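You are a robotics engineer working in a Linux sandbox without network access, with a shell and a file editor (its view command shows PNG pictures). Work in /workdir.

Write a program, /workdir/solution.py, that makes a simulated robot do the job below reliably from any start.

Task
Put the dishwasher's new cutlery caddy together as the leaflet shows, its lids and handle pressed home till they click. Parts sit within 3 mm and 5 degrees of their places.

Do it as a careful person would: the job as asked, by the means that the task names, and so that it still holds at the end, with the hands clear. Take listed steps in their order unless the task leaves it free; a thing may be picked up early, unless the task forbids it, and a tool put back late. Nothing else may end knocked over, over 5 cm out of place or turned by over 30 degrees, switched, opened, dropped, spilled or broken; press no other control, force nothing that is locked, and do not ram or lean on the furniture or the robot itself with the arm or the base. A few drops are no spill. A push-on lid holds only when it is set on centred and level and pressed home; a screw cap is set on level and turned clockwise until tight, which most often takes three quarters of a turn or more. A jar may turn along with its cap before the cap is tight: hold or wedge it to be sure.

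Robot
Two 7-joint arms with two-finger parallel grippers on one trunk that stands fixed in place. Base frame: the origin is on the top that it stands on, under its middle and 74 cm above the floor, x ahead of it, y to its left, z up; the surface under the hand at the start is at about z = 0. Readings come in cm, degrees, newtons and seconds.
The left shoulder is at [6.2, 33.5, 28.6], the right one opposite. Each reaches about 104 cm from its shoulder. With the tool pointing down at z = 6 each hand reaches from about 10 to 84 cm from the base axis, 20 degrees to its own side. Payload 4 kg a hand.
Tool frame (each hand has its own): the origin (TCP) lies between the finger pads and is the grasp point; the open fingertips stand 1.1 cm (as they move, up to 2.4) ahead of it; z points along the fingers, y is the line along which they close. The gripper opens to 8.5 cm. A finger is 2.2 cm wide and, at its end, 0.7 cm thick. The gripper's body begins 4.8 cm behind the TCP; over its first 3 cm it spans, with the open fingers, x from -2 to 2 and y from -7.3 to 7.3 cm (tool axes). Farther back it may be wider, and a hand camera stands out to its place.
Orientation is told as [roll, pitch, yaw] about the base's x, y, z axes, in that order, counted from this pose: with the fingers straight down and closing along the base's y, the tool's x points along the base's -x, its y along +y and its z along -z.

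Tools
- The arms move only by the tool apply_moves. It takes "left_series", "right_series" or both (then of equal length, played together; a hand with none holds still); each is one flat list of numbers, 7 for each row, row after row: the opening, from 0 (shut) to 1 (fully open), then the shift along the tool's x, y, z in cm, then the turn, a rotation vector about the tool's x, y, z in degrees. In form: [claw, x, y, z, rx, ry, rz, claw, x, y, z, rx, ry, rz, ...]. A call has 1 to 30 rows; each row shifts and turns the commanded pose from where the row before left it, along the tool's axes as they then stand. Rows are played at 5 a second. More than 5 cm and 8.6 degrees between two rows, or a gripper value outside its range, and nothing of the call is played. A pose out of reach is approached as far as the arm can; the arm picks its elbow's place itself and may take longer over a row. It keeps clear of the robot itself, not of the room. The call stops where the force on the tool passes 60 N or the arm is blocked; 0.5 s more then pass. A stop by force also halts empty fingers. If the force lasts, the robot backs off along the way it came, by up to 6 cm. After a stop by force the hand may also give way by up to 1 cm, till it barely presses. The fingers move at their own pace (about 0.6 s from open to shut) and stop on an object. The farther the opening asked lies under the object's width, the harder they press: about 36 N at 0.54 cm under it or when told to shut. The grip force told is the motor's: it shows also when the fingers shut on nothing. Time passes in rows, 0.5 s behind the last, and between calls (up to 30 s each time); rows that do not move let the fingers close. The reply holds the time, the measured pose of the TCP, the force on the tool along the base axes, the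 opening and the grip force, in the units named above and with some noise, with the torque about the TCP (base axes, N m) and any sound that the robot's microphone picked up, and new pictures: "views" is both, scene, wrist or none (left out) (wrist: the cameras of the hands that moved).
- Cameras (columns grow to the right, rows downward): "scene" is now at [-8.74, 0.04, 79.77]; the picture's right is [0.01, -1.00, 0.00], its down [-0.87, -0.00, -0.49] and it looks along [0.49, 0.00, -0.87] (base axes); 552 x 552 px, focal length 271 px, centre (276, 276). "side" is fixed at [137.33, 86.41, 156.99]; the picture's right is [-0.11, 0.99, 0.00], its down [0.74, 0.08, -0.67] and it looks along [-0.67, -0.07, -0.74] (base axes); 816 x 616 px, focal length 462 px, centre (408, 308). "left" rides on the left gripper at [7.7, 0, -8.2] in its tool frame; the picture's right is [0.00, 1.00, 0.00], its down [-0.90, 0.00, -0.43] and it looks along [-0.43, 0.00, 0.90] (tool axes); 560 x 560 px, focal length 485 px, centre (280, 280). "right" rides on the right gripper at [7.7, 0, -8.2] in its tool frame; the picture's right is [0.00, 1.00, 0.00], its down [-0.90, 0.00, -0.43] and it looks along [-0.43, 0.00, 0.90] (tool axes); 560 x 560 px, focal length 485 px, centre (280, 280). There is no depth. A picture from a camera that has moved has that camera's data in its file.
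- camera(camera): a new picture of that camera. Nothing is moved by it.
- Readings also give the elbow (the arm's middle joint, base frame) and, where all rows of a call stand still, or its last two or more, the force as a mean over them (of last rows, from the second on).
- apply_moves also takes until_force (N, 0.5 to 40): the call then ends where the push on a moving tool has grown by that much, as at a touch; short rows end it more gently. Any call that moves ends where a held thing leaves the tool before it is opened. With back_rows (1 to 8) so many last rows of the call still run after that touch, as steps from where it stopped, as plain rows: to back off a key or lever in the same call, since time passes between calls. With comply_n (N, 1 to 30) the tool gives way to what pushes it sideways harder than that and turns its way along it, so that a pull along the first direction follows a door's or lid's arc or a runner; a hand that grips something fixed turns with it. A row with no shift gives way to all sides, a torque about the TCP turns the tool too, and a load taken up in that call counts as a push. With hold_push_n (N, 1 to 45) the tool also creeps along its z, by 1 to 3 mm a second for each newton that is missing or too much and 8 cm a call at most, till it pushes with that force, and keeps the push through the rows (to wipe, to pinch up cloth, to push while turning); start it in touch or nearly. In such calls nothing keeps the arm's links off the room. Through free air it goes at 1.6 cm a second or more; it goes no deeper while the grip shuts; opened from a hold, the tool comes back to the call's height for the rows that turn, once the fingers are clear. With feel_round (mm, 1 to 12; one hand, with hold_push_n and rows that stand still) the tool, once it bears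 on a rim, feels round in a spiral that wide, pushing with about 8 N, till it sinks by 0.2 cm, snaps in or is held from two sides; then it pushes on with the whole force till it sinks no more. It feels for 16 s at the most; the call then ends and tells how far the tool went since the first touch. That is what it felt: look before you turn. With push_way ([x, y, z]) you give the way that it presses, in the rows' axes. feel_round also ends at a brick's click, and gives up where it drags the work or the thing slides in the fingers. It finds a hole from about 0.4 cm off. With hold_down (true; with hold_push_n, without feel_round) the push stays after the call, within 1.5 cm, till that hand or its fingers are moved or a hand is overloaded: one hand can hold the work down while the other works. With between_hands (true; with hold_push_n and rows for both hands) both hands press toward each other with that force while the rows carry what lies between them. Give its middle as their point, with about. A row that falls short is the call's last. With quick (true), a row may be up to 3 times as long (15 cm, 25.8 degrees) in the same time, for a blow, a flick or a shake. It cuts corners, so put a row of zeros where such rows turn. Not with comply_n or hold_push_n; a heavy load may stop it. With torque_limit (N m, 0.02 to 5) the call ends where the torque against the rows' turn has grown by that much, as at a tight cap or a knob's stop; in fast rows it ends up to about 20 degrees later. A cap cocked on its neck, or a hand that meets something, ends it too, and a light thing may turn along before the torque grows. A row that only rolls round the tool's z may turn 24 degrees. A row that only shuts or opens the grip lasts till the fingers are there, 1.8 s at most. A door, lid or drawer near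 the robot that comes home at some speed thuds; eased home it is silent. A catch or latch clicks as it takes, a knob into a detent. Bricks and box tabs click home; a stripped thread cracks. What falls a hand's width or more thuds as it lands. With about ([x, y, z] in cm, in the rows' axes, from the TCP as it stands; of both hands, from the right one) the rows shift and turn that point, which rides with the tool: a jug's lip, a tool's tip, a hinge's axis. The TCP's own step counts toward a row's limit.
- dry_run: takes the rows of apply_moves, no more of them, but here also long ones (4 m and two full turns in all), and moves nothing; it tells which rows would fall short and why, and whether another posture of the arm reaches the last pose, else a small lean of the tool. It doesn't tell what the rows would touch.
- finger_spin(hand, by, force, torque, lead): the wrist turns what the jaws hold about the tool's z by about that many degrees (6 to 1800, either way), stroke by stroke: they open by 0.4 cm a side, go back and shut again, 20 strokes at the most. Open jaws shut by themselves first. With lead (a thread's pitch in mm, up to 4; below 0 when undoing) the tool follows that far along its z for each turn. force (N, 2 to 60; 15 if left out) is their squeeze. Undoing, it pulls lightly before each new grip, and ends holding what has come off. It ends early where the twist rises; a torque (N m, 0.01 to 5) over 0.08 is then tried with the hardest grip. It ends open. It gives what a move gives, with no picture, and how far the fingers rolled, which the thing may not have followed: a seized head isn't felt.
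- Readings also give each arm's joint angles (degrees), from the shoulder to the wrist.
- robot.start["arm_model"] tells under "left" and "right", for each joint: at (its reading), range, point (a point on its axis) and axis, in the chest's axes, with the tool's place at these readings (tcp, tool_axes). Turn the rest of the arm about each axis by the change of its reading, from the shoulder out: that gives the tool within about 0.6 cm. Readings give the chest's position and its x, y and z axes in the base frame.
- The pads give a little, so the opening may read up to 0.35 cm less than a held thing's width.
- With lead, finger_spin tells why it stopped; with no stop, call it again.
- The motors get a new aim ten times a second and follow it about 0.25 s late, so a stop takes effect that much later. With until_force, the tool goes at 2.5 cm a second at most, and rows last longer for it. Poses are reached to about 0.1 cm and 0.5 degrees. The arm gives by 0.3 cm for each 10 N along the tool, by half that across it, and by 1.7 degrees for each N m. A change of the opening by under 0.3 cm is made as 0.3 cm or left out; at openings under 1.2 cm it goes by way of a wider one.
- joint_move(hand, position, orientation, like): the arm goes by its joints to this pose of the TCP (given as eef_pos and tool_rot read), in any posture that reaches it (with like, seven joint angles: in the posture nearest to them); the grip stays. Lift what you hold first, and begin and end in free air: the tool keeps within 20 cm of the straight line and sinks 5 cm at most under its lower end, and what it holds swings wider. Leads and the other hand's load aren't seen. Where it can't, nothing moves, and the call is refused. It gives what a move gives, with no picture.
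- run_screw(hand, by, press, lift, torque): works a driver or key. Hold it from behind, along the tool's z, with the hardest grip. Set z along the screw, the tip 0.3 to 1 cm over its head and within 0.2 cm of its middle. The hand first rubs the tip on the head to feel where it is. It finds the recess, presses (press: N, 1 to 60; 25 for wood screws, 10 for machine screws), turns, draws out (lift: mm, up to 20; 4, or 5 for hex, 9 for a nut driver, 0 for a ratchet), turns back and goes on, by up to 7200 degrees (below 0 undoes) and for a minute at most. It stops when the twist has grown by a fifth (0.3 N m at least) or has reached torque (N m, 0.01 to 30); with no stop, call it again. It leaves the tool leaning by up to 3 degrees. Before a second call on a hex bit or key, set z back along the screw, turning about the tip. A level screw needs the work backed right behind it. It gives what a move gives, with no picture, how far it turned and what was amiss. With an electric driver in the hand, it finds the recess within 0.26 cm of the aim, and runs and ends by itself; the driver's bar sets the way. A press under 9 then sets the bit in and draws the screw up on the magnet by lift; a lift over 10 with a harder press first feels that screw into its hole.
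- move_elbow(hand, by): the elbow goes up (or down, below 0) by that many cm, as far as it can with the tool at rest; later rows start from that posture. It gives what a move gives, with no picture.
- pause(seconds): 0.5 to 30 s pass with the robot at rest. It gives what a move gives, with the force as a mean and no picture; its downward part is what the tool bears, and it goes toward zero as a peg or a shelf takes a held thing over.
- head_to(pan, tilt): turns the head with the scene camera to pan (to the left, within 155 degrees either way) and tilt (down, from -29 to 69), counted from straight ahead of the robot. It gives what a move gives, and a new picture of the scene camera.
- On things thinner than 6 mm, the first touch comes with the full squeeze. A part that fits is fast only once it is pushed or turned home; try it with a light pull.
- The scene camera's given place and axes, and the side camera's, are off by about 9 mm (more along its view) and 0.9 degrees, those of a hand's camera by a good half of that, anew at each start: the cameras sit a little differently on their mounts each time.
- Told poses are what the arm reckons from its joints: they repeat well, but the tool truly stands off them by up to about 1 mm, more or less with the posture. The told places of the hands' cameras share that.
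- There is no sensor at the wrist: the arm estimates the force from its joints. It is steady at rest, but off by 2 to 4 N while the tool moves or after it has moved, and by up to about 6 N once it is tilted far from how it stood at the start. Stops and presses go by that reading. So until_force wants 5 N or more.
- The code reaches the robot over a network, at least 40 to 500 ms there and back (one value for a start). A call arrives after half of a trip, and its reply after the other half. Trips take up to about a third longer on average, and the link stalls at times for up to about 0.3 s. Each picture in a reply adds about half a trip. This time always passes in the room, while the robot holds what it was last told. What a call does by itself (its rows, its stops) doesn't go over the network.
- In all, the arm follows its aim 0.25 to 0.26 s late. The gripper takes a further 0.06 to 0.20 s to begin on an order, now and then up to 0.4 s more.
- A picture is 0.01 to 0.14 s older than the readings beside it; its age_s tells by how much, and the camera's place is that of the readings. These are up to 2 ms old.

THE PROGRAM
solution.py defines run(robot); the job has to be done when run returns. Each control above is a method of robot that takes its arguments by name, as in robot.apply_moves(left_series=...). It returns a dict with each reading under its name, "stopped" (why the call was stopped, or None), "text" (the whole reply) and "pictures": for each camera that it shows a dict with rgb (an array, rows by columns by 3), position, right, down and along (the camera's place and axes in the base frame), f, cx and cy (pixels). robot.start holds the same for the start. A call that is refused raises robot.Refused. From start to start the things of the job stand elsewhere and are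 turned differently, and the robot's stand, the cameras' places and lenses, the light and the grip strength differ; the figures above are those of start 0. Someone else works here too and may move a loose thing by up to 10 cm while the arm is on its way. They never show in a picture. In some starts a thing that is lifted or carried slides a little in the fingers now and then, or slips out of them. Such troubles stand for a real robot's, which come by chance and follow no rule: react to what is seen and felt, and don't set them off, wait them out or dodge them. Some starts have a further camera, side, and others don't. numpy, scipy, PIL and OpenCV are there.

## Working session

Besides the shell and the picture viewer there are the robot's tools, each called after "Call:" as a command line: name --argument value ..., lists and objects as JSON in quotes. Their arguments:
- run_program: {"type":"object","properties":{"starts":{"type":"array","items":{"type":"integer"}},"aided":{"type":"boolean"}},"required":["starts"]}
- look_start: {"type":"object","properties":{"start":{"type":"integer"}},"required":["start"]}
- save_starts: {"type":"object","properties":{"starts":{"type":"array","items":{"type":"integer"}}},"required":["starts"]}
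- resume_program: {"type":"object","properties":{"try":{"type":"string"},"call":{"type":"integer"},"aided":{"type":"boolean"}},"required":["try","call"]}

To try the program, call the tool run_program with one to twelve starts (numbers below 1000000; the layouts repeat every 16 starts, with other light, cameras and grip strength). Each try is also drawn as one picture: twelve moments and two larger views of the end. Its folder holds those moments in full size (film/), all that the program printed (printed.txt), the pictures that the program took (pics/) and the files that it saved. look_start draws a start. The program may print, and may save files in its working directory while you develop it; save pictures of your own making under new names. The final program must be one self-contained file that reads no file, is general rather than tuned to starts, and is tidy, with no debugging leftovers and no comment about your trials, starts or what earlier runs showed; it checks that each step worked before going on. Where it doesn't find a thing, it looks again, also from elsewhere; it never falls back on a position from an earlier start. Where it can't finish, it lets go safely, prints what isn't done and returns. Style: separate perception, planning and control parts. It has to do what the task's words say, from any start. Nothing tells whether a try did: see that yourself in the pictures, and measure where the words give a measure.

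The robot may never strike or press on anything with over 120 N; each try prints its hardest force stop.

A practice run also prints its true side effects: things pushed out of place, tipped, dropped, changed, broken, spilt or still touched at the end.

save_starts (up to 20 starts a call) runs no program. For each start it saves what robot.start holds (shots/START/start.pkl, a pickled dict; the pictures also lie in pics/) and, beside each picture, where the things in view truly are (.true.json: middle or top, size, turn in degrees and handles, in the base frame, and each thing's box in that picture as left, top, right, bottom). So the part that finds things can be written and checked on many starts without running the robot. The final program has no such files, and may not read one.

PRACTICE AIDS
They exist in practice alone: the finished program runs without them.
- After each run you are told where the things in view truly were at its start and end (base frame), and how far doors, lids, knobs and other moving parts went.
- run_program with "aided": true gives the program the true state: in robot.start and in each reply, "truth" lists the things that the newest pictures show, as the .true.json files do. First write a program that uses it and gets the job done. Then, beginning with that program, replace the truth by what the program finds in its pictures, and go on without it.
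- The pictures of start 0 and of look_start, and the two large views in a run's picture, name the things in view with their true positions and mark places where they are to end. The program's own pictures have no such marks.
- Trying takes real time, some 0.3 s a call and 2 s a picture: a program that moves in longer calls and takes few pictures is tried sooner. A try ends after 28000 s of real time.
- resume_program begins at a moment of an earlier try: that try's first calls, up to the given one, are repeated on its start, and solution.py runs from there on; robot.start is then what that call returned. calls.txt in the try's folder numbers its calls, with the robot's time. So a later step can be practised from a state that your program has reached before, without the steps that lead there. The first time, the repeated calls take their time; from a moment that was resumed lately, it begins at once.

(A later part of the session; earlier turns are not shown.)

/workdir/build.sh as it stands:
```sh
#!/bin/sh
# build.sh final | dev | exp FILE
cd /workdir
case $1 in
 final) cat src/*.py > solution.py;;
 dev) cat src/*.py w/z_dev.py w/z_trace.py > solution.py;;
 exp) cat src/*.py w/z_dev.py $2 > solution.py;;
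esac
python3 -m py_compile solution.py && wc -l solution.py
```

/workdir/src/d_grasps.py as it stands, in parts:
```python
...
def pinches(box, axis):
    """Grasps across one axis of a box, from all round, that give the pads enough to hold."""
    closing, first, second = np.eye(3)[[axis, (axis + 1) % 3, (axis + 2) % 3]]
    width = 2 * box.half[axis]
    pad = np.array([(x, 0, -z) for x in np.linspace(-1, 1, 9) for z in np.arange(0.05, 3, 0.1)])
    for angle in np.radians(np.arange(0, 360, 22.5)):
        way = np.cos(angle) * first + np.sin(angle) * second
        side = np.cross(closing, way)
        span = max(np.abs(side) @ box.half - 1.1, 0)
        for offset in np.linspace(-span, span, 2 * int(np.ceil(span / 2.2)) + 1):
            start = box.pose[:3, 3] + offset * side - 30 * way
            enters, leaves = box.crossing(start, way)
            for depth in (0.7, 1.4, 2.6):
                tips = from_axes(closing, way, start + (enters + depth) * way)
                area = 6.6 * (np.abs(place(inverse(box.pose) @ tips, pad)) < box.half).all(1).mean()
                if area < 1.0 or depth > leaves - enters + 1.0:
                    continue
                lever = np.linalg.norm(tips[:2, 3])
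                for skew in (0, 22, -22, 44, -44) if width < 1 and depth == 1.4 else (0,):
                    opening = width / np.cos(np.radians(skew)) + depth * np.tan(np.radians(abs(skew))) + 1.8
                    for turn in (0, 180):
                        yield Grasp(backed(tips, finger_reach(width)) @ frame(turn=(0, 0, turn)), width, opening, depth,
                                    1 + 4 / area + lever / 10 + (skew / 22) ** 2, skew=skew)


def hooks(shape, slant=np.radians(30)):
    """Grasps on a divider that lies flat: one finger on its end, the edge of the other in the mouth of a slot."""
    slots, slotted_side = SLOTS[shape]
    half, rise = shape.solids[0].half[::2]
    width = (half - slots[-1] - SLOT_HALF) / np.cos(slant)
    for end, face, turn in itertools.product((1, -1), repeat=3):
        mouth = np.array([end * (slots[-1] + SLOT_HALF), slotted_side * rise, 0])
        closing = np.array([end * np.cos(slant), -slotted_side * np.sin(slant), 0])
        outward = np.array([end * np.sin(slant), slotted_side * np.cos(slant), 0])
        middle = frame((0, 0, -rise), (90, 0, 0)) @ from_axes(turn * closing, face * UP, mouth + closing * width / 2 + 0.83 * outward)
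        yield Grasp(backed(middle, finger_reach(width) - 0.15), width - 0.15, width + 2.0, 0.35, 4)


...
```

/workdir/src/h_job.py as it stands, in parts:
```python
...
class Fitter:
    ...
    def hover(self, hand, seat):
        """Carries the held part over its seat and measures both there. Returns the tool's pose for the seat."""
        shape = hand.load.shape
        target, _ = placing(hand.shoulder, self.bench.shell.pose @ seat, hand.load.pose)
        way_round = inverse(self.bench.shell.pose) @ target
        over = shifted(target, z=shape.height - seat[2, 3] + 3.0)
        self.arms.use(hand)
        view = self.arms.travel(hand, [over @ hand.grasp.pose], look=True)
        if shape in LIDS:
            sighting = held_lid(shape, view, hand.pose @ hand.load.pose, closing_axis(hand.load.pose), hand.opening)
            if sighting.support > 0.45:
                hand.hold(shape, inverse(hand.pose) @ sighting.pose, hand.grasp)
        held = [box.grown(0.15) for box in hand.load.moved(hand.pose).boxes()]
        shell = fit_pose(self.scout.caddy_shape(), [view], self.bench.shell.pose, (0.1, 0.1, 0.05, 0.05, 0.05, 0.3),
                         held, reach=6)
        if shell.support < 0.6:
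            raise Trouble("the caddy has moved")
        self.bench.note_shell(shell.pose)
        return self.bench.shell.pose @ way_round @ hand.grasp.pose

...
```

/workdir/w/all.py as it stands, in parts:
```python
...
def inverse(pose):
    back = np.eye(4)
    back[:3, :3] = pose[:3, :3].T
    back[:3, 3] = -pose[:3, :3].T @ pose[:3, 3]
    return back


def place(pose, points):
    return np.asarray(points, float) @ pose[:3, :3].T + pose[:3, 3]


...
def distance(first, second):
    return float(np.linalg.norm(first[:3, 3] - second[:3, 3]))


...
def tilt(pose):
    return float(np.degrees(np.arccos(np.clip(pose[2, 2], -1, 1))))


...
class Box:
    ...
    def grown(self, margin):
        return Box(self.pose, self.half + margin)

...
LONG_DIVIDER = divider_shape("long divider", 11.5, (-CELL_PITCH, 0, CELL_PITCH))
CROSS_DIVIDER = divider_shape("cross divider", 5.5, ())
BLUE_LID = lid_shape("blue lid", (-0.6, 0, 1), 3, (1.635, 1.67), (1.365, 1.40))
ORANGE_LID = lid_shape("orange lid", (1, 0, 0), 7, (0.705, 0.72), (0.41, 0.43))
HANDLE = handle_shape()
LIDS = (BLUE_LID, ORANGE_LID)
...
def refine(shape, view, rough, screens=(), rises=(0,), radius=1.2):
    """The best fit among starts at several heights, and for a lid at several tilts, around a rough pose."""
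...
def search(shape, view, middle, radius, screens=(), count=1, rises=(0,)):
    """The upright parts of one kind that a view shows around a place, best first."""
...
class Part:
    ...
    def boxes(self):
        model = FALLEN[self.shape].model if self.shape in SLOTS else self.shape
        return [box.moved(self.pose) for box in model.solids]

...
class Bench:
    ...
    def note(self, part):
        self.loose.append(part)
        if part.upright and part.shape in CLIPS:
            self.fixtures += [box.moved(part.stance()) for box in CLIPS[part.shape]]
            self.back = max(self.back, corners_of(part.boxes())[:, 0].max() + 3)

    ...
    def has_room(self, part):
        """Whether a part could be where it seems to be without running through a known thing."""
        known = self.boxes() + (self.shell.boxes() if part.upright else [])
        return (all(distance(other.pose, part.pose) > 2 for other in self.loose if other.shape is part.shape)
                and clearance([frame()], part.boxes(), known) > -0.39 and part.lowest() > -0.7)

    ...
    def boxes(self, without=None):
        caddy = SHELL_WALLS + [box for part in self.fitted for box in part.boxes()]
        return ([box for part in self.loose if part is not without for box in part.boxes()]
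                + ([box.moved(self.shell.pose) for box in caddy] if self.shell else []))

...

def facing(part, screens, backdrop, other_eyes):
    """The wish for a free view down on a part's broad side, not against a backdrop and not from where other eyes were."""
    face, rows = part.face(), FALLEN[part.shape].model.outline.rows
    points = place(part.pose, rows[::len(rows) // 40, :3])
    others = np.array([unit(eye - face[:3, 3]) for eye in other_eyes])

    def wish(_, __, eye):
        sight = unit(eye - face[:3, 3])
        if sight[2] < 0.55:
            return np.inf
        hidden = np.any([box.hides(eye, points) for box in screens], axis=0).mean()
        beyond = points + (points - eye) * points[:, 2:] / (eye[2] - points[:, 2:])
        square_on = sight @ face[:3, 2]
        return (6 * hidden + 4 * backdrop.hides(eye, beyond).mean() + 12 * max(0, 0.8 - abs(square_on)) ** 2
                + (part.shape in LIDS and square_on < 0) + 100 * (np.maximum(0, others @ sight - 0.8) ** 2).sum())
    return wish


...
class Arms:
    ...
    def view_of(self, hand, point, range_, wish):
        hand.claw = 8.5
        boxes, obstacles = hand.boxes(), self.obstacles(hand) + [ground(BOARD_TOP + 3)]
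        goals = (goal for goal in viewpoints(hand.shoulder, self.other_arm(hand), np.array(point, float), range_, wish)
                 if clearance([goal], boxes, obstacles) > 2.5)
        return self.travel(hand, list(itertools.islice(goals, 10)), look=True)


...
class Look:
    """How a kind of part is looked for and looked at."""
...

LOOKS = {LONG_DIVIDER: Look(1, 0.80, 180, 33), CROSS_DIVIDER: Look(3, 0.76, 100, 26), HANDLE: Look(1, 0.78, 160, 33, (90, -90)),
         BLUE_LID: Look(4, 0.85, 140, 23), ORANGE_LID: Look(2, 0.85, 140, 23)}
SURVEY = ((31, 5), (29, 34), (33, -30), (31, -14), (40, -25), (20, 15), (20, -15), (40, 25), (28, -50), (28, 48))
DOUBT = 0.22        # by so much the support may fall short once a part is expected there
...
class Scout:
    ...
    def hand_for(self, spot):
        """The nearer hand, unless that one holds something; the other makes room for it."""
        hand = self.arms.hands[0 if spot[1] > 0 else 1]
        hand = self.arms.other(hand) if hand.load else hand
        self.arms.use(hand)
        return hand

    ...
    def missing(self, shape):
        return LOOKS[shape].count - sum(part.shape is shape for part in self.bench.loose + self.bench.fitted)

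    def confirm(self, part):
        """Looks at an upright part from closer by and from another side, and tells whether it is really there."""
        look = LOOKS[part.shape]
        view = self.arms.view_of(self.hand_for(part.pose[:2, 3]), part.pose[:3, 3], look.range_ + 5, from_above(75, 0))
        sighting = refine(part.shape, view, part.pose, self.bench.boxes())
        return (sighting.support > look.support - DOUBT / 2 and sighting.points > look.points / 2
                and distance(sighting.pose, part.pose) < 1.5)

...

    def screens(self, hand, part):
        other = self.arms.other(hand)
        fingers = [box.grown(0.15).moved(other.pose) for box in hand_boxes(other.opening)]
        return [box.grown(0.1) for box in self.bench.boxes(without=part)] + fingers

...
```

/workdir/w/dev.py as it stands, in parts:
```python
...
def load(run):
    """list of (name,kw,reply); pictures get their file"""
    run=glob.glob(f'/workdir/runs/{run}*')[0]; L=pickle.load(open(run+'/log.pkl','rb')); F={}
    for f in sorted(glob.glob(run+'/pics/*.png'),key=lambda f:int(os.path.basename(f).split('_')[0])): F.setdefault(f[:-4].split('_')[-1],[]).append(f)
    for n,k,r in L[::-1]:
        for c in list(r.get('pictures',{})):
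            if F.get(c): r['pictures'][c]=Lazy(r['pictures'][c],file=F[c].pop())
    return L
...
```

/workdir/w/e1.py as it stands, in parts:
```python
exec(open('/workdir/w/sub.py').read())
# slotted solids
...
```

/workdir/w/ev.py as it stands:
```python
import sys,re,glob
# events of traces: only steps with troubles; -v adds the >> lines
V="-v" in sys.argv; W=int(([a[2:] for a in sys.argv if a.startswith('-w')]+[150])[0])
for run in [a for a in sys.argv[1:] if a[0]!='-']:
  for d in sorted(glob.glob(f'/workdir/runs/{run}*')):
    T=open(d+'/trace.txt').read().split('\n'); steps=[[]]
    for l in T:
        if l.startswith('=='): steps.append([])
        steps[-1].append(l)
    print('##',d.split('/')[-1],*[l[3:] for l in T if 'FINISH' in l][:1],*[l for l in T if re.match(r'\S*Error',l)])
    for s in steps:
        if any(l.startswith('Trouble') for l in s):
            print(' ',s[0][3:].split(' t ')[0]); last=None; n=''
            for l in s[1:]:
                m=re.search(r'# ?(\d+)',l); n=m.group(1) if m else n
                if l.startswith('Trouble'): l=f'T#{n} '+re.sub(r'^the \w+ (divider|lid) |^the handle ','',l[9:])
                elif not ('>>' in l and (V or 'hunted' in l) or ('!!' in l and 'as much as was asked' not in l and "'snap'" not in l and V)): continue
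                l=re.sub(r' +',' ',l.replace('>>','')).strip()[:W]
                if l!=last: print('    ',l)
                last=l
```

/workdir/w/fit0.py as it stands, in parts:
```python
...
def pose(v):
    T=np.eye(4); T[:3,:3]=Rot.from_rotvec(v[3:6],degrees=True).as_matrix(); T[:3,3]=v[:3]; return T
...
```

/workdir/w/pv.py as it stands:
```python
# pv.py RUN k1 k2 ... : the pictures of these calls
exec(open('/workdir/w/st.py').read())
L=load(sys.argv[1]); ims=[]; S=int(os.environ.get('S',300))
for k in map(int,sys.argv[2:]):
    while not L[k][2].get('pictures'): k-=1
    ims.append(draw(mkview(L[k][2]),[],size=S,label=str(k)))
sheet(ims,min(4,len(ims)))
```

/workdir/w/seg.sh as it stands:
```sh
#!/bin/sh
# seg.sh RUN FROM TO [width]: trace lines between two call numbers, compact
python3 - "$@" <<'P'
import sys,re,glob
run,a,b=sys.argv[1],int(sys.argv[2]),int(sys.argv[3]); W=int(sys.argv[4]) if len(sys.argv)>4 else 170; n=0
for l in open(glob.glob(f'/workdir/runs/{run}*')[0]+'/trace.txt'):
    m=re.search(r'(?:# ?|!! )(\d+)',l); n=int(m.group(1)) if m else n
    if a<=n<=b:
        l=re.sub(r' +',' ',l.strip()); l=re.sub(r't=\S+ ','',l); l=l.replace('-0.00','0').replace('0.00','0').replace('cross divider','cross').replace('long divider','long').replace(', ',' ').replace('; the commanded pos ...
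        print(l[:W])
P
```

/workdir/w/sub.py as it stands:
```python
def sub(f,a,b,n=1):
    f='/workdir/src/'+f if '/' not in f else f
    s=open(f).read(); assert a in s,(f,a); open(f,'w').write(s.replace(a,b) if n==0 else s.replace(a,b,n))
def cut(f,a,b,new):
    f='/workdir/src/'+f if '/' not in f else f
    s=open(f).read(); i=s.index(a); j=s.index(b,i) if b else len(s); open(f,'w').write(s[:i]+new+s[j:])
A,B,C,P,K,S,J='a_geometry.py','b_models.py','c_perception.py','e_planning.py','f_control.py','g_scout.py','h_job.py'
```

View /workdir/w/a.png

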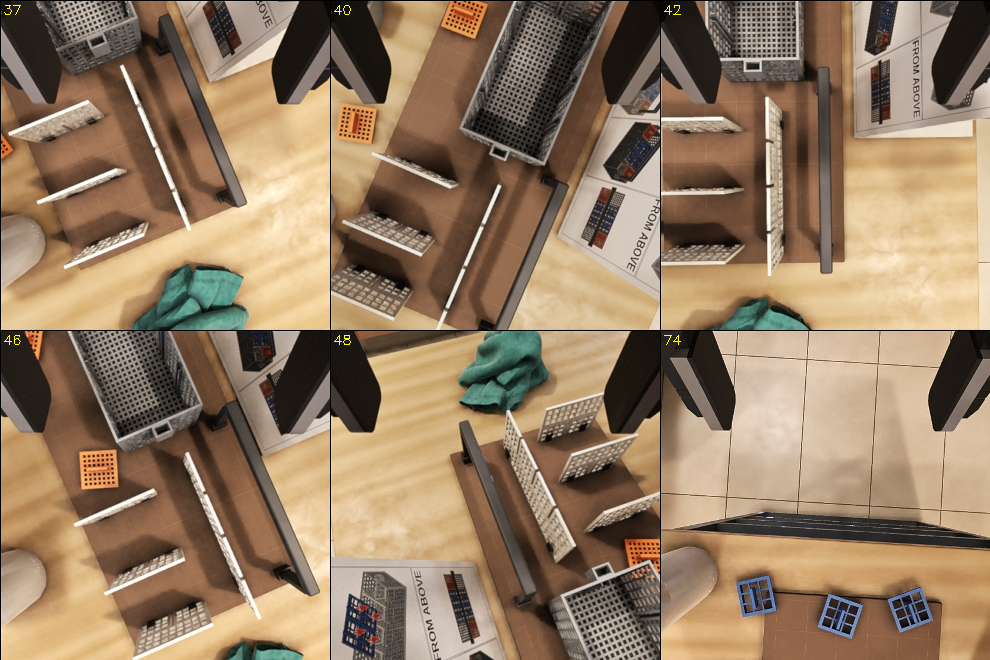

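```bash
cd /workdir && cat > /tmp/e.py <<'EOF'
exec(open('/workdir/w/sub.py').read())
cut(S,'    def confirm(','    def screens(','''    def confirm(self, part, first_eye):
        """Looks at an upright part from closer by and from another side, and tells whether it is really there."""
        look, hand = LOOKS[part.shape], self.hand_for(part.pose[:2, 3])
        view = self.arms.view_of(hand, part.pose[:3, 3], look.range_ + 5, from_across(part.pose, first_eye))
        sighting = refine(part.shape, view, part.pose, self.bench.boxes())
        return (sighting.support > look.support - DOUBT and sighting.points > look.points / 2
                and distance(sighting.pose, part.pose) < (1.5 if part.shape in LIDS else 0.6))

    def note_standing(self, shape, view, spot):
        """Notes the upright parts of one kind that a view shows and that are not yet known."""
        screens = [box.grown(0.5) for box in self.bench.boxes() + self.bench.shell.boxes()]
        for sighting in search(shape, view, spot, 22, screens, self.missing(shape) + 1):
            part, look = Part(shape, sighting.pose), LOOKS[shape]
            likely = sighting.support > look.support - DOUBT / 2 and sighting.points >= look.points
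            if likely and tilt(part.pose) < 20 and self.missing(shape) and self.bench.has_room(part):
                with contextlib.suppress(Unreachable):
                    if (shape in LIDS and sighting.support > look.support) or self.confirm(part, view.pose[:3, 3]):
                        self.bench.note(part)

    def survey(self):
        """Finds one kind of part after another, taking in further places for as long as any is missing."""
        for shape, views in zip(LOOKS, itertools.tee(self.views(SURVEY), len(LOOKS))):
            for spot, _, view in itertools.takewhile(lambda _: self.missing(shape), views):
                self.note_standing(shape, view, spot)

''')
sub(S,'''            for spot, _, view in itertools.takewhile(lambda _: self.missing(shape), views):
                self.note_standing(shape, view, spot)
''','''            for spot, _, view in views:
                self.note_standing(shape, view, spot)
                if not self.missing(shape):
                    break
''')
sub(S,'''LOOKS = {LONG_DIVIDER: Look(1, 0.80, 180, 33), CROSS_DIVIDER: Look(3, 0.76, 100, 26), HANDLE: Look(1, 0.78, 160, 33, (90, -90)),
         BLUE_LID: Look(4, 0.85, 140, 23), ORANGE_LID: Look(2, 0.85, 140, 23)}''','''LOOKS = {BLUE_LID: Look(4, 0.85, 140, 23), ORANGE_LID: Look(2, 0.85, 140, 23), LONG_DIVIDER: Look(1, 0.80, 160, 33),
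         CROSS_DIVIDER: Look(3, 0.76, 75, 26), HANDLE: Look(1, 0.76, 150, 33, (90, -90))}''')
sub(P,'def facing(','''def from_across(pose, first_eye):
    """The wish for a view from above that is shifted across a part's length against an earlier one."""
    def slants(eye):
        along, across, above = place(inverse(pose), eye)
        return np.degrees(np.arctan2((along, across), above))

    def wish(_, __, eye):
        along, across = slants(eye)
        return ((abs(across - slants(first_eye)[1]) - 25) / 5) ** 2 + (across / 30) ** 2 + (along / 20) ** 2
    return wish


def facing(''')
EOF
python3 /tmp/e.py; w/seg.sh 036_start43 252 282 200 | grep -v "opening\|centre"; w/seg.sh 036_start51 241 270 260
```

```text
#252 push([0 0 -2.30],8) free r [17.36 29.65 4.28] rot[-6.9 -19.1 109.7] F[1.7 -2.4 1.5] o=2.04
#254 lift(4.0) r [17.38 29.68 8.26] rot[-6.9 -19.1 109.7] F[-0.6 -1.9 -1.0] o=0.48 | true [17.5 30.5 5.7] yaw 17.0 tilt 8 rel [0.15 -0.07 2.69]
#256 held blue lid 0.84/80 d[-0.03 -0.01 0 -0.03 0.16 -0.18]
#256 fit[hover] shell 0.58/35 d[-0.04 0.05 0.03 0 0 -0.05] at[35.89 -10.05 10.31]
Trouble: the caddy has moved
-- review # 256
#257 lift(9.1) r [34.00 -7.20 26.05] rot[0.0 -24.0 -179.6] F[-0.4 -1.6 0.1] o=0.48 | true [33.1 -7.2 23.5] yaw 90.0 tilt 0 rel [0.22 -0.01 2.70]
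#262 refine shell 0.97/369 at[35.91 -10.09 10.28] h0.4 t0.0
>> #272 locate[study] of 237 0.65/237 mid[41.30 -35.21 24.38] h1 t24 | true [41.2 -35.1 24.3] yaw 90.0 tilt 24
>> grip checked grasp[0.8 -0.0 2.8] z[-0.4 0.0 -0.9] w0.5 d1.3 sk0.0 FINAL
-- work # 272
#277 held blue lid 0.87/80 d[-0.13 0 0.05 -0.02 0.04 -0.19]
#277 fit[hover] shell 0.67/34 d[-0.03 0.02 0.02 0 0 -0.05] at[35.88 -10.07 10.30]
#277 hover r [33.86 -7.20 16.96] rot[0.0 -24.0 -179.5] F[-1.0 -1.2 1.1] o=0.48 | true [32.9 -7.2 14.4] yaw 90.0 tilt 0 rel [0.16 -0.01 2.73]
grip [0.27 0 2.94 0.02 24.03 0.19] [21.7 34.2 -16.6 93.3 -5.1 73.2 -34.4] goal [33.91 -7.12 13.40]
#279 push([0 0 -2.76],6) free r [33.98 -7.20 14.20] rot[0.0 -24.1 -179.5] F[-0.7 -1.4 0.2] o=0.48 | true [33.0 -7.2 11.7] yaw 90.0 tilt 0 rel [0.13 -0.01 2.68]
#282 push([0 0 -1.37],6) HIT r [33.95 -7.15 13.52] rot[0.0 -24.1 -179.5] F[-1.5 -0.6 1.5] o=0.48 | true [33.0 -7.2 11.0] yaw 90.0 tilt 0 rel [0.16 0.04 2.69]
#241 refine shell 0.92/384 at[36.08 -10.03 10.30] h0.2 t0.0
#241 fit[seated] blue lid 0.92/161 d[-0.04 -0.02 -0.15 0.08 -0.02 -0.32] at[33.15 -13.01 10.44]
== blue lid [-2.90 2.95 0.30] # 241 t 489.6 real 636
-- work # 241
?? dry 245 r 19 row 18 19 (row 18: the arm would meet the other arm; short by 11.7 cm and 0.0 degrees; no clear posture reach
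!! 249 509.7 None {'right hand out of reach approached as far as the arm can': 'row 9 (row 9: joint 4 6 at its end (1 is at the shoulder); short by 0.9 cm and 0.0 degrees)'}
Trouble: the right arm did not get to its goal (out of reach)
-- review # 250
#253 refine shell 0.96/359 at[36.05 -10.03 10.28] h0.2 t0.0
-- work # 253
?? dry 254 r 15 row 13 14 15 (row 13: the arm would meet the robot's body; short by 1.4 cm and 0.0 degrees; no clear posture
untwist right [77.4 16.2 22.3 94.0 17.9 79.5 -112.8]
#258 refine blue lid 0.97/204 at[17.05 30.74 1.20] h84.3 t8.8
#258 take right grasp[0.0 -0.4 2.6] z[-0.0 0.2 -1.0] w3.1 d1.3 sk0.0 FINAL at[17 31 4] dir[-0.1 -0.0 -1.0]
#259 fit[take] blue lid 0.94/408 d[-0.01 -0.02 0.02 0.01 0.15 0.01] at[17.07 30.73 1.23]
#259 fit[take] blue lid 0.97/204 d[-0.01 -0.01 0 0 0 0] at[17.08 30.72 1.23]
#261 push([0 0 -2.30],8) free r [17.06 30.78 3.85] rot[1.2 -3.3 174.1] F[-0.4 -0.2 0.2] o=4.64
#261 centre err[0.01 0] rot[0.1 0.0 0.1] r [17.06 30.78 3.85] rot[1.2 -3.3 174.1] F[-0.4 -0.2 0.2] o=4.64
#262 opening(0.0) r [17.05 30.79 3.89] rot[1.2 -3.3 174.1] F[-0.4 -0.2 0.9] o=3.0
#263 lift(4.0) r [17.11 30.78 7.90] rot[1.1 -3.3 174.1] F[0.0 -2.6 -3.0] o=3.0 | true [17.2 30.7 5.6] yaw -6.0 tilt 9 rel [0.23 0.03 2.29]
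?? dry 264 r 15 row 1 (row 1: the arm would meet the other arm; short by 11.3 cm and 0.0 degrees; another posture of the arm r
#267 >> eased r [24.11 23.76 14.86] rot[1.5 -3.4 174.1] F[1.2 -1.0 -0.4] o=3.0
#269 held blue lid 0.64/64 d[-0.01 -0.01 0.30 7.33 0.07 -0.13]
#269 fit[hover] shell 0.98/52 d[0.01 0.04 -0.02 0 0 0] at[36.06 -10 10.26]
#269 hover r [33.17 -6.75 16.62] rot[-0.2 -12.0 -90.0] F[1.3 -0.6 0.0] o=3.0 | true [33.2 -7.1 14.3] yaw 90.0 tilt 0 rel [0.14 0.04 2.34]
grip [0.13 0.01 2.36 -3.69 3.60 -89.81] [70.6 26.9 29.1 104.2 -4.8 60.4 49.4] goal [33.14 -7.00 12.92]
```

```bash
cd /workdir && sed -i 's/if shell.support < 0.6:/if shell.support < 0.5:/' src/h_job.py; w/seg.sh 036_start42 85 112 230; python3 - <<'EOF'
import pickle
L=pickle.load(open('/workdir/runs/036_start42/log.pkl','rb'))
for k in range(88,104):
    n,kw,r=L[k]
    if 'right_eef_pos' in r: print(k,r['right_eef_pos'],r['right_force'],r['right_opening'],str(r['stopped'])[:30])
EOF
S=330 python3 w/pv.py 036_start42 88 106 148
```

```text
>> #85 locate[study] of 3566 0.65/2766 mid[34.18 -10.63 8.02] h-111 t64 | true [34.2 -10.4 8.1] yaw 69.0 tilt 64
>> #87 take right grasp[9.2 1.6 -0.8] z[0.0 -1.0 0.0] w6.0 d0.3 sk0.0 at[29 -16 14] dir[-0.6 -0.2 -0.8]
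#88 fit[take] long 0.58/2278 d[-0.01 0.01 0.01 0.01 -0.04 0.03] at[30.80 -8.35 10.04]
#88 fit[take] long 0.58/375 d[-0.06 -0.04 0.03 -0.01 0 0] at[30.77 -8.29 10]
#90 centre err[-0.03 0.03] rot[0.1 0.0 -0.1] r [29.82 -16.18 15.43] rot[10.0 -36.5 179.5] F[-3.6 1.5 1.2] o=8.23
#91 push([-1.03 -0.30 -1.38],6) free r [28.75 -16.53 13.96] rot[10.1 -36.5 179.5] F[-2.7 1.9 1.4] o=8.23
#99 opening(0.0) r [29.25 -16.35 14.64] rot[10.2 -36.4 179.4] F[-3.3 0.8 1.4] o=0.0
#100 opening(8.2) r [29.25 -16.35 14.63] rot[10.2 -36.4 179.4] F[-3.3 0.7 1.4] o=8.19
Trouble: the long is not in the fingers
-- review # 101
#102 lift(3.0) r [35.55 -14.57 26.03] rot[10.1 -36.3 179.4] F[-4.0 0.2 0.2] o=8.19
#103 lift(4.0) r [35.57 -14.54 30] rot[10.1 -36.3 179.4] F[-3.8 1.1 1.4] o=8.19
untwist right [23.2 33.7 -5.6 73.4 -4.8 109.8 -26.0]
#106 refine shell 0.61/392 at[36.21 -9.10 10.29] h-3.8 t0.0
#108 refine shell 0.91/406 at[36.30 -7.95 10.28] h-3.9 t0.0
#110 refine shell 0.92/407 at[36.25 -7.91 10.30] h-3.9 t0.0
#110 fit[seated] long 0.20/212 d[0.13 -0.02 -0.03 0.20 -0.07 -0.59] at[36.28 -7.78 10.23]
#112 refine long 0.69/212 at[46.89 -11.18 9.90] h90.2 t0.7
#112 refine long 0.69/206 at[46.87 -5.13 9.90] h-89.8 t1.0
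88 [30.81, -15.99, 16.51] [-3.4, 1.7, 1.6] 8.23 None
89 [29.94, -16.2, 15.4] [-3.7, 1.2, 1.4] 8.23 None
90 [29.82, -16.18, 15.43] [-3.6, 1.5, 1.2] 8.23 None
91 [28.75, -16.53, 13.96] [-2.7, 1.9, 1.4] 8.23 None
92 [28.9, -16.52, 14.12] [-4.3, 1.8, 1.2] 7.85 None
93 [28.91, -16.44, 14.22] [-4.4, 1.9, 0.2] 7.45 None
94 [29.01, -16.41, 14.32] [-4.0, 1.6, 0.9] 7.04 None
95 [29.05, -16.41, 14.37] [-3.9, 1.8, -0.1] 6.63 None
96 [29.17, -16.44, 14.46] [-3.4, 1.2, 0.7] 6.26 None
97 [29.16, -16.35, 14.54] [-3.3, 2.7, 1.1] 5.85 None
98 [29.23, -16.39, 14.61] [-2.6, 0.1, 1.0] 5.44 None
99 [29.25, -16.35, 14.64] [-3.3, 0.8, 1.4] 0.0 None
100 [29.25, -16.35, 14.63] [-3.3, 0.7, 1.4] 8.19 None
101 [35.55, -14.6, 23.02] [-4.3, 2.6, 1.2] 8.19 None
102 [35.55, -14.57, 26.03] [-4.0, 0.2, 0.2] 8.19 None
103 [35.57, -14.54, 30.0] [-3.8, 1.1, 1.4] 8.19 None
```

View /workdir/w/a.png

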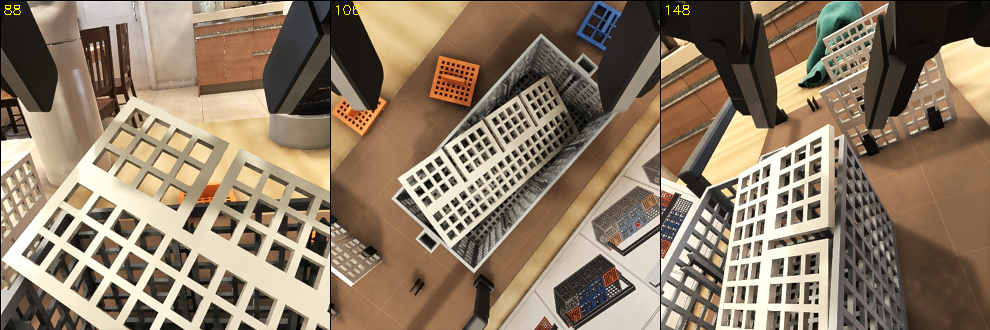

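```bash
cd /workdir && sed -i 's/width - 0.15, width + 2.0, 0.35, 4)/width - 0.15, width + 2.0, 0.35, 9)/; s|1 + 4 / area + lever / 10 + (skew / 22) \*\* 2, skew=skew)|1 + 4 / area + lever / 10 + width / 4 + (skew / 22) ** 2, skew=skew)|' src/d_grasps.py && grep -c "width / 4\|0.35, 9" src/d_grasps.py; ./build.sh dev
```

```text
2
2252 solution.py
```

Call:
run_program --starts '[52,43,48,49,50,53,54,55]' --aided true

```text
start 52: the program ran to its end; ended at 743 s after 324 calls; force stops 0; side effects: none; picture: runs/037_start52/film.png
truly, at the start (base frame, cm): long divider middle [32.8, -28.0, 5.3], turned -90.0 degrees; cross divider middle [21.5, -28.8, 5.3], turned -90.0 degrees; cross divider middle [21.5, -19.3, 5.3], turned -90.0 degrees; cross divider middle [21.5, -37.8, 5.3], turned -90.0 degrees; blue grid lid middle [27.7, 40.5, 2.0], turned -156.0 degrees; blue grid lid middle [15.8, 41.8, 1.7], turned -148.0 degrees; blue grid lid middle [35.4, 31.9, 2.0], turned 7.0 degrees; blue grid lid middle [36.0, 24.0, 2.0], turned -90.0 degrees; orange grid lid middle [17.4, 5.4, 2.0], turned -88.0 degrees; orange grid lid middle [8.1, -17.0, 1.2], turned 14.0 degrees; caddy handle middle [40.0, -26.0, 5.9], turned -90.0 degrees; cutlery caddy shell middle [31.0, 0.0, 5.6], turned -90.0 degrees; caddy leaflet middle [54.5, 0.0, 13.3], turned -90.0 degrees; brown parts board middle [28.5, 0.0, 1.5], turned -90.0 degrees
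truly, at the end (base frame, cm): long divider middle [30.8, 0.0, 5.7], turned -90.0 degrees; cross divider middle [30.8, 5.9, 5.7], turned -90.0 degrees; cross divider middle [30.8, -0.1, 5.7], turned -90.0 degrees; cross divider middle [30.9, -5.9, 5.7], turned -90.0 degrees; blue grid lid middle [28.0, -3.0, 10.9], turned 90.0 degrees; blue grid lid middle [28.0, 2.9, 10.9], turned 90.0 degrees; blue grid lid middle [33.8, 2.9, 10.9], turned 90.0 degrees; blue grid lid middle [33.8, -3.0, 10.9], turned -89.0 degrees; orange grid lid middle [33.8, -8.9, 10.9], turned -90.0 degrees; orange grid lid middle [27.9, 8.8, 10.9], turned 90.0 degrees; caddy handle middle [30.9, 0.0, 12.9], turned -90.0 degrees; teal t-shirt middle [26.1, -56.7, 3.2], its own corners (two of the hem, then the upper outer ends) [[26.5, -64.6, 0.1], [25.7, -57.4, 0.1], [35.9, -51.8, 0.1], [18.4, -62.2, 0.1]], the middle of its top edge [28.3, -48.3, 0.5], 21% lying open
calls 324 real 900 cpu 60

start 43: the program ran to its end; ended at 751 s after 315 calls; force stops 0; side effects: none; picture: runs/037_start43/film.png
truly, at the start (base frame, cm): long divider middle [37.8, -38.0, 5.3], turned -90.0 degrees; cross divider middle [26.5, -38.8, 5.3], turned -90.0 degrees; cross divider middle [26.5, -29.3, 5.3], turned -90.0 degrees; cross divider middle [26.5, -47.8, 5.3], turned -90.0 degrees; blue grid lid middle [31.3, 28.2, 2.0], turned -16.0 degrees; blue grid lid middle [17.5, 30.4, 1.7], turned 17.0 degrees; blue grid lid middle [42.5, 29.9, 2.0], turned -157.0 degrees; blue grid lid middle [35.5, 9.6, 2.0], turned -117.0 degrees; orange grid lid middle [22.5, 0.8, 2.0], turned -122.0 degrees; orange grid lid middle [25.2, -22.5, 2.0], turned 70.0 degrees; caddy handle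 middle [45.0, -36.0, 5.9], turned -90.0 degrees; caddy leaflet middle [59.5, -10.0, 13.3], turned -90.0 degrees; cutlery caddy shell middle [36.0, -10.0, 5.6], turned -90.0 degrees; brown parts board middle [33.5, -10.0, 1.5], turned -90.0 degrees
truly, at the end (base frame, cm): long divider middle [35.6, -10.0, 5.7], turned 90.0 degrees; cross divider middle [35.5, -4.2, 5.7], turned -90.0 degrees; cross divider middle [35.6, -10.0, 5.7], turned -90.0 degrees; cross divider middle [35.6, -16.0, 5.7], turned -90.0 degrees; blue grid lid middle [38.4, -7.1, 10.9], turned -90.0 degrees; blue grid lid middle [32.6, -7.1, 10.9], turned 91.0 degrees; blue grid lid middle [32.7, -13.0, 10.9], turned -90.0 degrees; blue grid lid middle [38.5, -13.0, 10.9], turned -90.0 degrees; orange grid lid middle [32.6, -1.2, 10.9], turned -90.0 degrees; orange grid lid middle [38.5, -18.9, 10.9], turned 91.0 degrees; caddy handle middle [35.6, -10.0, 12.9], turned 90.0 degrees; teal t-shirt middle [31.1, -66.7, 3.2], its own corners (two of the hem, then the upper outer ends) [[31.5, -74.6, 0.1], [30.7, -67.4, 0.1], [40.9, -61.8, 0.1], [23.4, -72.2, 0.1]], the middle of its top edge [33.3, -58.3, 0.5], 21% lying open
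calls 315 real 922 cpu 49

start 48: the program ran to its end; ended at 710 s after 302 calls; force stops 0; side effects: none; picture: runs/037_start48/film.png
truly, at the start (base frame, cm): long divider middle [37.8, -28.0, 5.3], turned -90.0 degrees; cross divider middle [26.5, -28.8, 5.3], turned -90.0 degrees; cross divider middle [26.5, -19.3, 5.3], turned -90.0 degrees; cross divider middle [26.5, -37.8, 5.3], turned -90.0 degrees; blue grid lid middle [31.2, 39.0, 2.0], turned -116.0 degrees; blue grid lid middle [22.2, 38.3, 2.0], turned 87.0 degrees; blue grid lid middle [41.0, 34.5, 2.0], turned -90.0 degrees; blue grid lid middle [35.3, 25.0, 2.0], turned 65.0 degrees; orange grid lid middle [20.4, 9.7, 2.0], turned -73.0 degrees; orange grid lid middle [22.3, -10.5, 2.0], turned 41.0 degrees; caddy handle middle [45.0, -26.0, 5.9], turned -90.0 degrees; caddy leaflet middle [59.5, 0.0, 13.3], turned -90.0 degrees; cutlery caddy shell middle [36.0, 0.0, 5.6], turned -90.0 degrees; brown parts board middle [33.5, 0.0, 1.5], turned -90.0 degrees
truly, at the end (base frame, cm): long divider middle [35.9, 0.1, 5.7], turned -90.0 degrees; cross divider middle [35.9, 6.0, 5.7], turned -90.0 degrees; cross divider middle [35.9, 0.1, 5.7], turned -90.0 degrees; cross divider middle [36.0, -5.9, 5.7], turned -90.0 degrees; blue grid lid middle [33.1, -2.9, 10.9], turned -90.0 degrees; blue grid lid middle [33.1, 3.0, 10.9], turned 90.0 degrees; blue grid lid middle [38.9, 3.0, 10.9], turned -90.0 degrees; blue grid lid middle [38.9, -2.9, 10.9], turned 90.0 degrees; orange grid lid middle [33.0, 8.9, 10.9], turned -90.0 degrees; orange grid lid middle [38.9, -8.8, 10.9], turned -90.0 degrees; caddy handle middle [36.0, 0.0, 12.9], turned -90.0 degrees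; teal t-shirt middle [31.1, -56.7, 3.2], its own corners (two of the hem, then the upper outer ends) [[31.5, -64.6, 0.1], [30.7, -57.4, 0.1], [40.9, -51.8, 0.1], [23.4, -62.2, 0.1]], the middle of its top edge [33.3, -48.3, 0.5], 21% lying open
calls 302 real 873 cpu 46

start 49: the program ran to its end; ended at 796 s after 397 calls; force stops 0; side effects: none; picture: runs/037_start49/film.png
truly, at the start (base frame, cm): long divider middle [37.8, -28.0, 5.3], turned -90.0 degrees; cross divider middle [26.5, -28.8, 5.3], turned -90.0 degrees; cross divider middle [26.5, -19.3, 5.3], turned -90.0 degrees; cross divider middle [26.5, -37.8, 5.3], turned -90.0 degrees; blue grid lid middle [32.0, 34.5, 2.0], turned -90.0 degrees; blue grid lid middle [21.9, 37.3, 2.0], turned 178.0 degrees; blue grid lid middle [39.9, 38.5, 2.0], turned -112.0 degrees; blue grid lid middle [36.7, 25.8, 2.0], turned -98.0 degrees; orange grid lid middle [23.6, 6.6, 2.0], turned 127.0 degrees; orange grid lid middle [12.0, -10.9, 1.2], turned 132.0 degrees; caddy handle middle [45.0, -26.0, 5.9], turned -90.0 degrees; caddy leaflet middle [59.4, 1.0, 13.3], turned -90.0 degrees; cutlery caddy shell middle [36.0, 0.0, 5.6], turned -90.0 degrees; brown parts board middle [33.5, 0.0, 1.5], turned -90.0 degrees
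truly, at the end (base frame, cm): long divider middle [36.1, 0.2, 5.7], turned -91.0 degrees; cross divider middle [36.2, 6.1, 5.7], turned -91.0 degrees; cross divider middle [36.1, 0.2, 5.7], turned -91.0 degrees; cross divider middle [36.1, -5.7, 5.7], turned -91.0 degrees; blue grid lid middle [39.0, 3.1, 10.9], turned -90.0 degrees; blue grid lid middle [33.1, -2.7, 10.9], turned 89.0 degrees; blue grid lid middle [33.2, 3.2, 10.9], turned -90.0 degrees; blue grid lid middle [38.9, -2.8, 10.9], turned -91.0 degrees; orange grid lid middle [38.9, -8.7, 10.9], turned 89.0 degrees; orange grid lid middle [33.3, 9.1, 10.9], turned 89.0 degrees; caddy handle middle [36.1, 0.2, 12.9], turned -91.0 degrees; teal t-shirt middle [31.1, -56.7, 3.2], its own corners (two of the hem, then the upper outer ends) [[31.5, -64.6, 0.1], [30.7, -57.4, 0.1], [40.9, -51.8, 0.1], [23.4, -62.2, 0.1]], the middle of its top edge [33.3, -48.3, 0.5], 21% lying open
calls 397 real 1082 cpu 47

start 50: the program ran to its end; ended at 917 s after 425 calls; force stops 0; side effects: none; picture: runs/037_start50/film.png
truly, at the start (base frame, cm): long divider middle [37.8, -23.0, 5.3], turned -90.0 degrees; cross divider middle [26.5, -23.8, 5.3], turned -90.0 degrees; cross divider middle [26.5, -14.3, 5.3], turned -90.0 degrees; cross divider middle [26.5, -32.8, 5.3], turned -90.0 degrees; blue grid lid middle [33.0, 30.3, 2.0], turned 113.0 degrees; blue grid lid middle [16.8, 42.6, 1.6], turned 98.0 degrees; blue grid lid middle [41.0, 39.5, 2.0], turned -90.0 degrees; blue grid lid middle [31.7, 43.9, 2.0], turned -12.0 degrees; orange grid lid middle [22.7, 7.5, 2.0], turned -90.0 degrees; orange grid lid middle [17.1, -7.1, 1.7], turned 143.0 degrees; caddy handle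 middle [45.0, -21.0, 5.9], turned -90.0 degrees; cutlery caddy shell middle [36.0, 5.0, 5.6], turned -90.0 degrees; caddy leaflet middle [60.4, 6.2, 13.3], turned -90.0 degrees; brown parts board middle [33.5, 5.0, 1.5], turned -90.0 degrees
truly, at the end (base frame, cm): long divider middle [35.9, 4.9, 5.7], turned -90.0 degrees; cross divider middle [35.9, 10.8, 5.7], turned -90.0 degrees; cross divider middle [35.9, 4.9, 5.7], turned -90.0 degrees; cross divider middle [35.9, -1.0, 5.7], turned -90.0 degrees; blue grid lid middle [38.8, 2.0, 10.9], turned 90.0 degrees; blue grid lid middle [33.0, 7.9, 10.9], turned -90.0 degrees; blue grid lid middle [38.8, 7.9, 10.9], turned -90.0 degrees; blue grid lid middle [33.0, 2.0, 10.9], turned -90.0 degrees; orange grid lid middle [38.8, -3.9, 10.9], turned -90.0 degrees; orange grid lid middle [33.0, 13.8, 10.9], turned 90.0 degrees; caddy handle middle [35.9, 4.9, 12.9], turned -90.0 degrees; teal t-shirt middle [31.1, -51.7, 3.2], its own corners (two of the hem, then the upper outer ends) [[31.5, -59.6, 0.1], [30.7, -52.4, 0.1], [40.9, -46.8, 0.1], [23.4, -57.2, 0.1]], the middle of its top edge [33.3, -43.3, 0.5], 21% lying open
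calls 425 real 1189 cpu 114

start 53: the program ran to its end; ended at 998 s after 438 calls; force stops 0; side effects: none; picture: runs/037_start53/film.png
truly, at the start (base frame, cm): long divider middle [37.8, -23.0, 5.3], turned -90.0 degrees; cross divider middle [26.5, -23.8, 5.3], turned -90.0 degrees; cross divider middle [26.5, -14.3, 5.3], turned -90.0 degrees; cross divider middle [26.5, -32.8, 5.3], turned -90.0 degrees; blue grid lid middle [38.6, 47.2, 1.7], turned 93.0 degrees; blue grid lid middle [26.1, 46.4, 1.9], turned 22.0 degrees; blue grid lid middle [41.0, 39.5, 2.0], turned -90.0 degrees; blue grid lid middle [41.0, 29.0, 2.0], turned -90.0 degrees; orange grid lid middle [22.1, 10.4, 2.0], turned -18.0 degrees; orange grid lid middle [13.1, -11.2, 1.2], turned 111.0 degrees; caddy handle middle [45.0, -21.0, 5.9], turned -90.0 degrees; caddy leaflet middle [59.5, 5.0, 13.3], turned -90.0 degrees; cutlery caddy shell middle [36.0, 5.0, 5.6], turned -90.0 degrees; brown parts board middle [33.5, 5.0, 1.5], turned -90.0 degrees
truly, at the end (base frame, cm): long divider middle [36.0, 5.0, 5.7], turned -90.0 degrees; cross divider middle [36.0, 10.9, 5.7], turned -90.0 degrees; cross divider middle [36.1, 5.0, 5.7], turned -90.0 degrees; cross divider middle [36.0, -0.9, 5.7], turned -90.0 degrees; blue grid lid middle [33.1, 7.9, 10.9], turned 90.0 degrees; blue grid lid middle [33.1, 2.0, 10.9], turned -90.0 degrees; blue grid lid middle [38.9, 7.9, 10.9], turned -90.0 degrees; blue grid lid middle [38.9, 2.0, 10.9], turned -90.0 degrees; orange grid lid middle [38.9, -3.9, 10.9], turned 90.0 degrees; orange grid lid middle [33.1, 13.8, 10.9], turned -90.0 degrees; caddy handle middle [36.0, 5.0, 12.9], turned -90.0 degrees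; teal t-shirt middle [31.1, -51.7, 3.2], its own corners (two of the hem, then the upper outer ends) [[31.5, -59.6, 0.1], [30.7, -52.4, 0.1], [40.9, -46.8, 0.1], [23.4, -57.2, 0.1]], the middle of its top edge [33.3, -43.3, 0.5], 21% lying open
calls 438 real 1367 cpu 65

start 54: the program ran to its end; ended at 833 s after 396 calls; force stops 0; side effects: none; picture: runs/037_start54/film.png
truly, at the start (base frame, cm): long divider middle [37.8, -38.0, 5.3], turned -90.0 degrees; cross divider middle [26.5, -38.8, 5.3], turned -90.0 degrees; cross divider middle [26.5, -29.3, 5.3], turned -90.0 degrees; cross divider middle [26.5, -47.8, 5.3], turned -90.0 degrees; blue grid lid middle [39.7, 22.3, 2.0], turned 81.0 degrees; blue grid lid middle [22.7, 31.8, 1.8], turned -45.0 degrees; blue grid lid middle [40.0, 31.6, 1.8], turned 10.0 degrees; blue grid lid middle [37.4, 13.9, 2.0], turned 165.0 degrees; orange grid lid middle [22.6, -0.7, 2.0], turned -144.0 degrees; orange grid lid middle [19.8, -19.8, 2.0], turned 148.0 degrees; caddy handle middle [45.0, -36.0, 5.9], turned -90.0 degrees; cutlery caddy shell middle [36.0, -10.0, 5.6], turned -90.0 degrees; caddy leaflet middle [60.2, -12.4, 13.3], turned -90.0 degrees; brown parts board middle [33.5, -10.0, 1.5], turned -90.0 degrees; teal t-shirt middle [31.1, -66.7, 3.2], its own corners (two of the hem, then the upper outer ends) [[31.5, -74.6, 0.1], [30.7, -67.4, 0.1], [40.9, -61.8, 0.1], [23.4, -72.2, 0.1]], the middle of its top edge [33.3, -58.3, 0.5], 21% lying open
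truly, at the end (base frame, cm): long divider middle [35.9, -10.0, 5.7], turned 90.0 degrees; cross divider middle [36.0, -4.1, 5.7], turned -90.0 degrees; cross divider middle [35.9, -10.1, 5.7], turned -90.0 degrees; cross divider middle [35.9, -15.9, 5.7], turned -90.0 degrees; blue grid lid middle [38.8, -7.1, 10.9], turned 90.0 degrees; blue grid lid middle [33.0, -7.1, 10.9], turned -90.0 degrees; blue grid lid middle [33.0, -13.0, 10.9], turned -90.0 degrees; blue grid lid middle [38.8, -13.0, 10.9], turned -90.0 degrees; orange grid lid middle [33.0, -1.2, 10.9], turned 90.0 degrees; orange grid lid middle [38.7, -18.9, 10.9], turned 90.0 degrees; caddy handle middle [35.9, -10.0, 12.9], turned 90.0 degrees; teal t-shirt middle [31.1, -66.7, 3.2], its own corners (two of the hem, then the upper outer ends) [[31.5, -74.6, 0.1], [30.7, -67.4, 0.1], [40.9, -61.8, 0.1], [23.4, -72.2, 0.1]], the middle of its top edge [33.3, -58.3, 0.5], 21% lying open
calls 396 real 1069 cpu 103

start 55: the program ran to its end; ended at 903 s after 444 calls; force stops 0; side effects: none; picture: runs/037_start55/film.png
truly, at the start (base frame, cm): long divider middle [37.8, -23.0, 5.3], turned -90.0 degrees; cross divider middle [26.5, -23.8, 5.3], turned -90.0 degrees; cross divider middle [26.5, -14.3, 5.3], turned -90.0 degrees; cross divider middle [26.5, -32.8, 5.3], turned -90.0 degrees; blue grid lid middle [32.0, 39.5, 2.0], turned -90.0 degrees; blue grid lid middle [21.9, 44.8, 2.0], turned -40.0 degrees; blue grid lid middle [40.9, 41.7, 2.0], turned 45.0 degrees; blue grid lid middle [37.9, 28.8, 2.0], turned -132.0 degrees; orange grid lid middle [21.3, 10.4, 2.0], turned 148.0 degrees; orange grid lid middle [24.9, -8.5, 2.0], turned 161.0 degrees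; caddy handle middle [45.0, -21.0, 5.9], turned -90.0 degrees; caddy leaflet middle [59.5, 5.0, 13.3], turned -90.0 degrees; cutlery caddy shell middle [36.0, 5.0, 5.6], turned -90.0 degrees; brown parts board middle [33.5, 5.0, 1.5], turned -90.0 degrees
truly, at the end (base frame, cm): long divider middle [36.1, 6.4, 5.7], turned -89.0 degrees; cross divider middle [36.0, 12.4, 5.7], turned -89.0 degrees; cross divider middle [36.1, 6.5, 5.7], turned -89.0 degrees; cross divider middle [36.2, 0.6, 5.7], turned -89.0 degrees; blue grid lid middle [39.0, 9.5, 10.9], turned -89.0 degrees; blue grid lid middle [33.2, 9.4, 10.9], turned -89.0 degrees; blue grid lid middle [33.3, 3.5, 10.9], turned 91.0 degrees; blue grid lid middle [39.1, 3.6, 10.9], turned -89.0 degrees; orange grid lid middle [33.1, 15.3, 10.9], turned 91.0 degrees; orange grid lid middle [39.2, -2.3, 10.9], turned 91.0 degrees; caddy handle middle [36.1, 6.5, 12.9], turned 91.0 degrees; teal t-shirt middle [31.1, -51.7, 3.2], its own corners (two of the hem, then the upper outer ends) [[31.5, -59.6, 0.1], [30.7, -52.4, 0.1], [40.9, -46.8, 0.1], [23.4, -57.2, 0.1]], the middle of its top edge [33.3, -43.3, 0.5], 21% lying open
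calls 444 real 1242 cpu 125
```

```bash
cd /workdir; python3 w/ev.py 037 -w170; grep -h "survey" runs/037*/trace.txt | cut -c1-16 | tr '\n' ' '
```

```text
## 037_start43 FINISH 11 of 11
## 037_start48 FINISH 11 of 11
## 037_start49 FINISH 11 of 11
## 037_start50 FINISH 11 of 11
  cross divider [0.00 -5.90 -0.05] # 125
     T#133 slipped out of the fingers
     hunted # 194 fallen mid[26.68 -14.51 6.28] h-93 t90 | true [26.7, -14.5, 6.3] yaw -90.0 tilt 90
  orange lid [2.90 -8.85 0.30] # 337
     T#347 cannot be got at that way
     hunted # 358 upright mid[22.66 7.37 1.91] h-0 t4 | true [22.7, 7.3, 2.0] yaw -90.0 tilt 0
## 037_start52 FINISH 11 of 11
  blue lid [-2.90 -2.95 0.30] # 180
     T#186 cannot be got at that way
     hunted # 192 upright mid[27.62 40.51 1.85] h-66 t0 | true [27.7, 40.5, 2.0] yaw -156.0 tilt 0
  orange lid [2.90 -8.85 0.30] # 232
     T#240 has moved
     hunted # 249 upright mid[17.60 13.51 1.88] h8 t1 | true [17.6, 13.4, 2.0] yaw -82.0 tilt 0
## 037_start53 FINISH 11 of 11
  blue lid [2.90 -2.95 0.30] # 143
     T#156 slipped out of the fingers
     hunted # 163 upright mid[42.18 19.92 1.88] h3 t1 | true [42.1, 19.9, 2.0] yaw -88.0 tilt 0
  blue lid [2.90 2.95 0.30] # 181
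     T#185 has moved
     hunted # 191 upright mid[35.29 31.19 1.93] h-5 t0 | true [35.3, 31.3, 2.0] yaw -95.0 tilt 0
     T#301 does not go in
## 037_start54 FINISH 11 of 11
  cross divider [0.00 5.90 -0.05] # 87
     T#97 slipped out of the fingers
     hunted # 122 fallen mid[36.01 -17.69 10.48] h0 t90 | true [36.0, -17.7, 10.5] yaw 90.0 tilt 90
  orange lid [2.90 -8.85 0.30] # 312
     T#323 slipped out of the fingers
     hunted # 332 upright mid[19.65 -19.88 1.93] h57 t0 | true [19.7, -19.8, 2.0] yaw 147.0 tilt 0
## 037_start55 FINISH 11 of 11
  orange lid [-2.90 8.85 0.30] # 260
     T#270 cannot be got at that way
     hunted # 278 upright mid[21.32 10.31 1.89] h58 t4 | true [21.3, 10.4, 2.0] yaw 148.0 tilt 0
  handle [0.00 0.00 7.70] # 301
     T#349 did not click
   survey # 56 [    survey # 66 [    survey # 50 [    survey # 57 [    survey # 50 [    survey # 57 [    survey # 47 [    survey # 62 [ 
```

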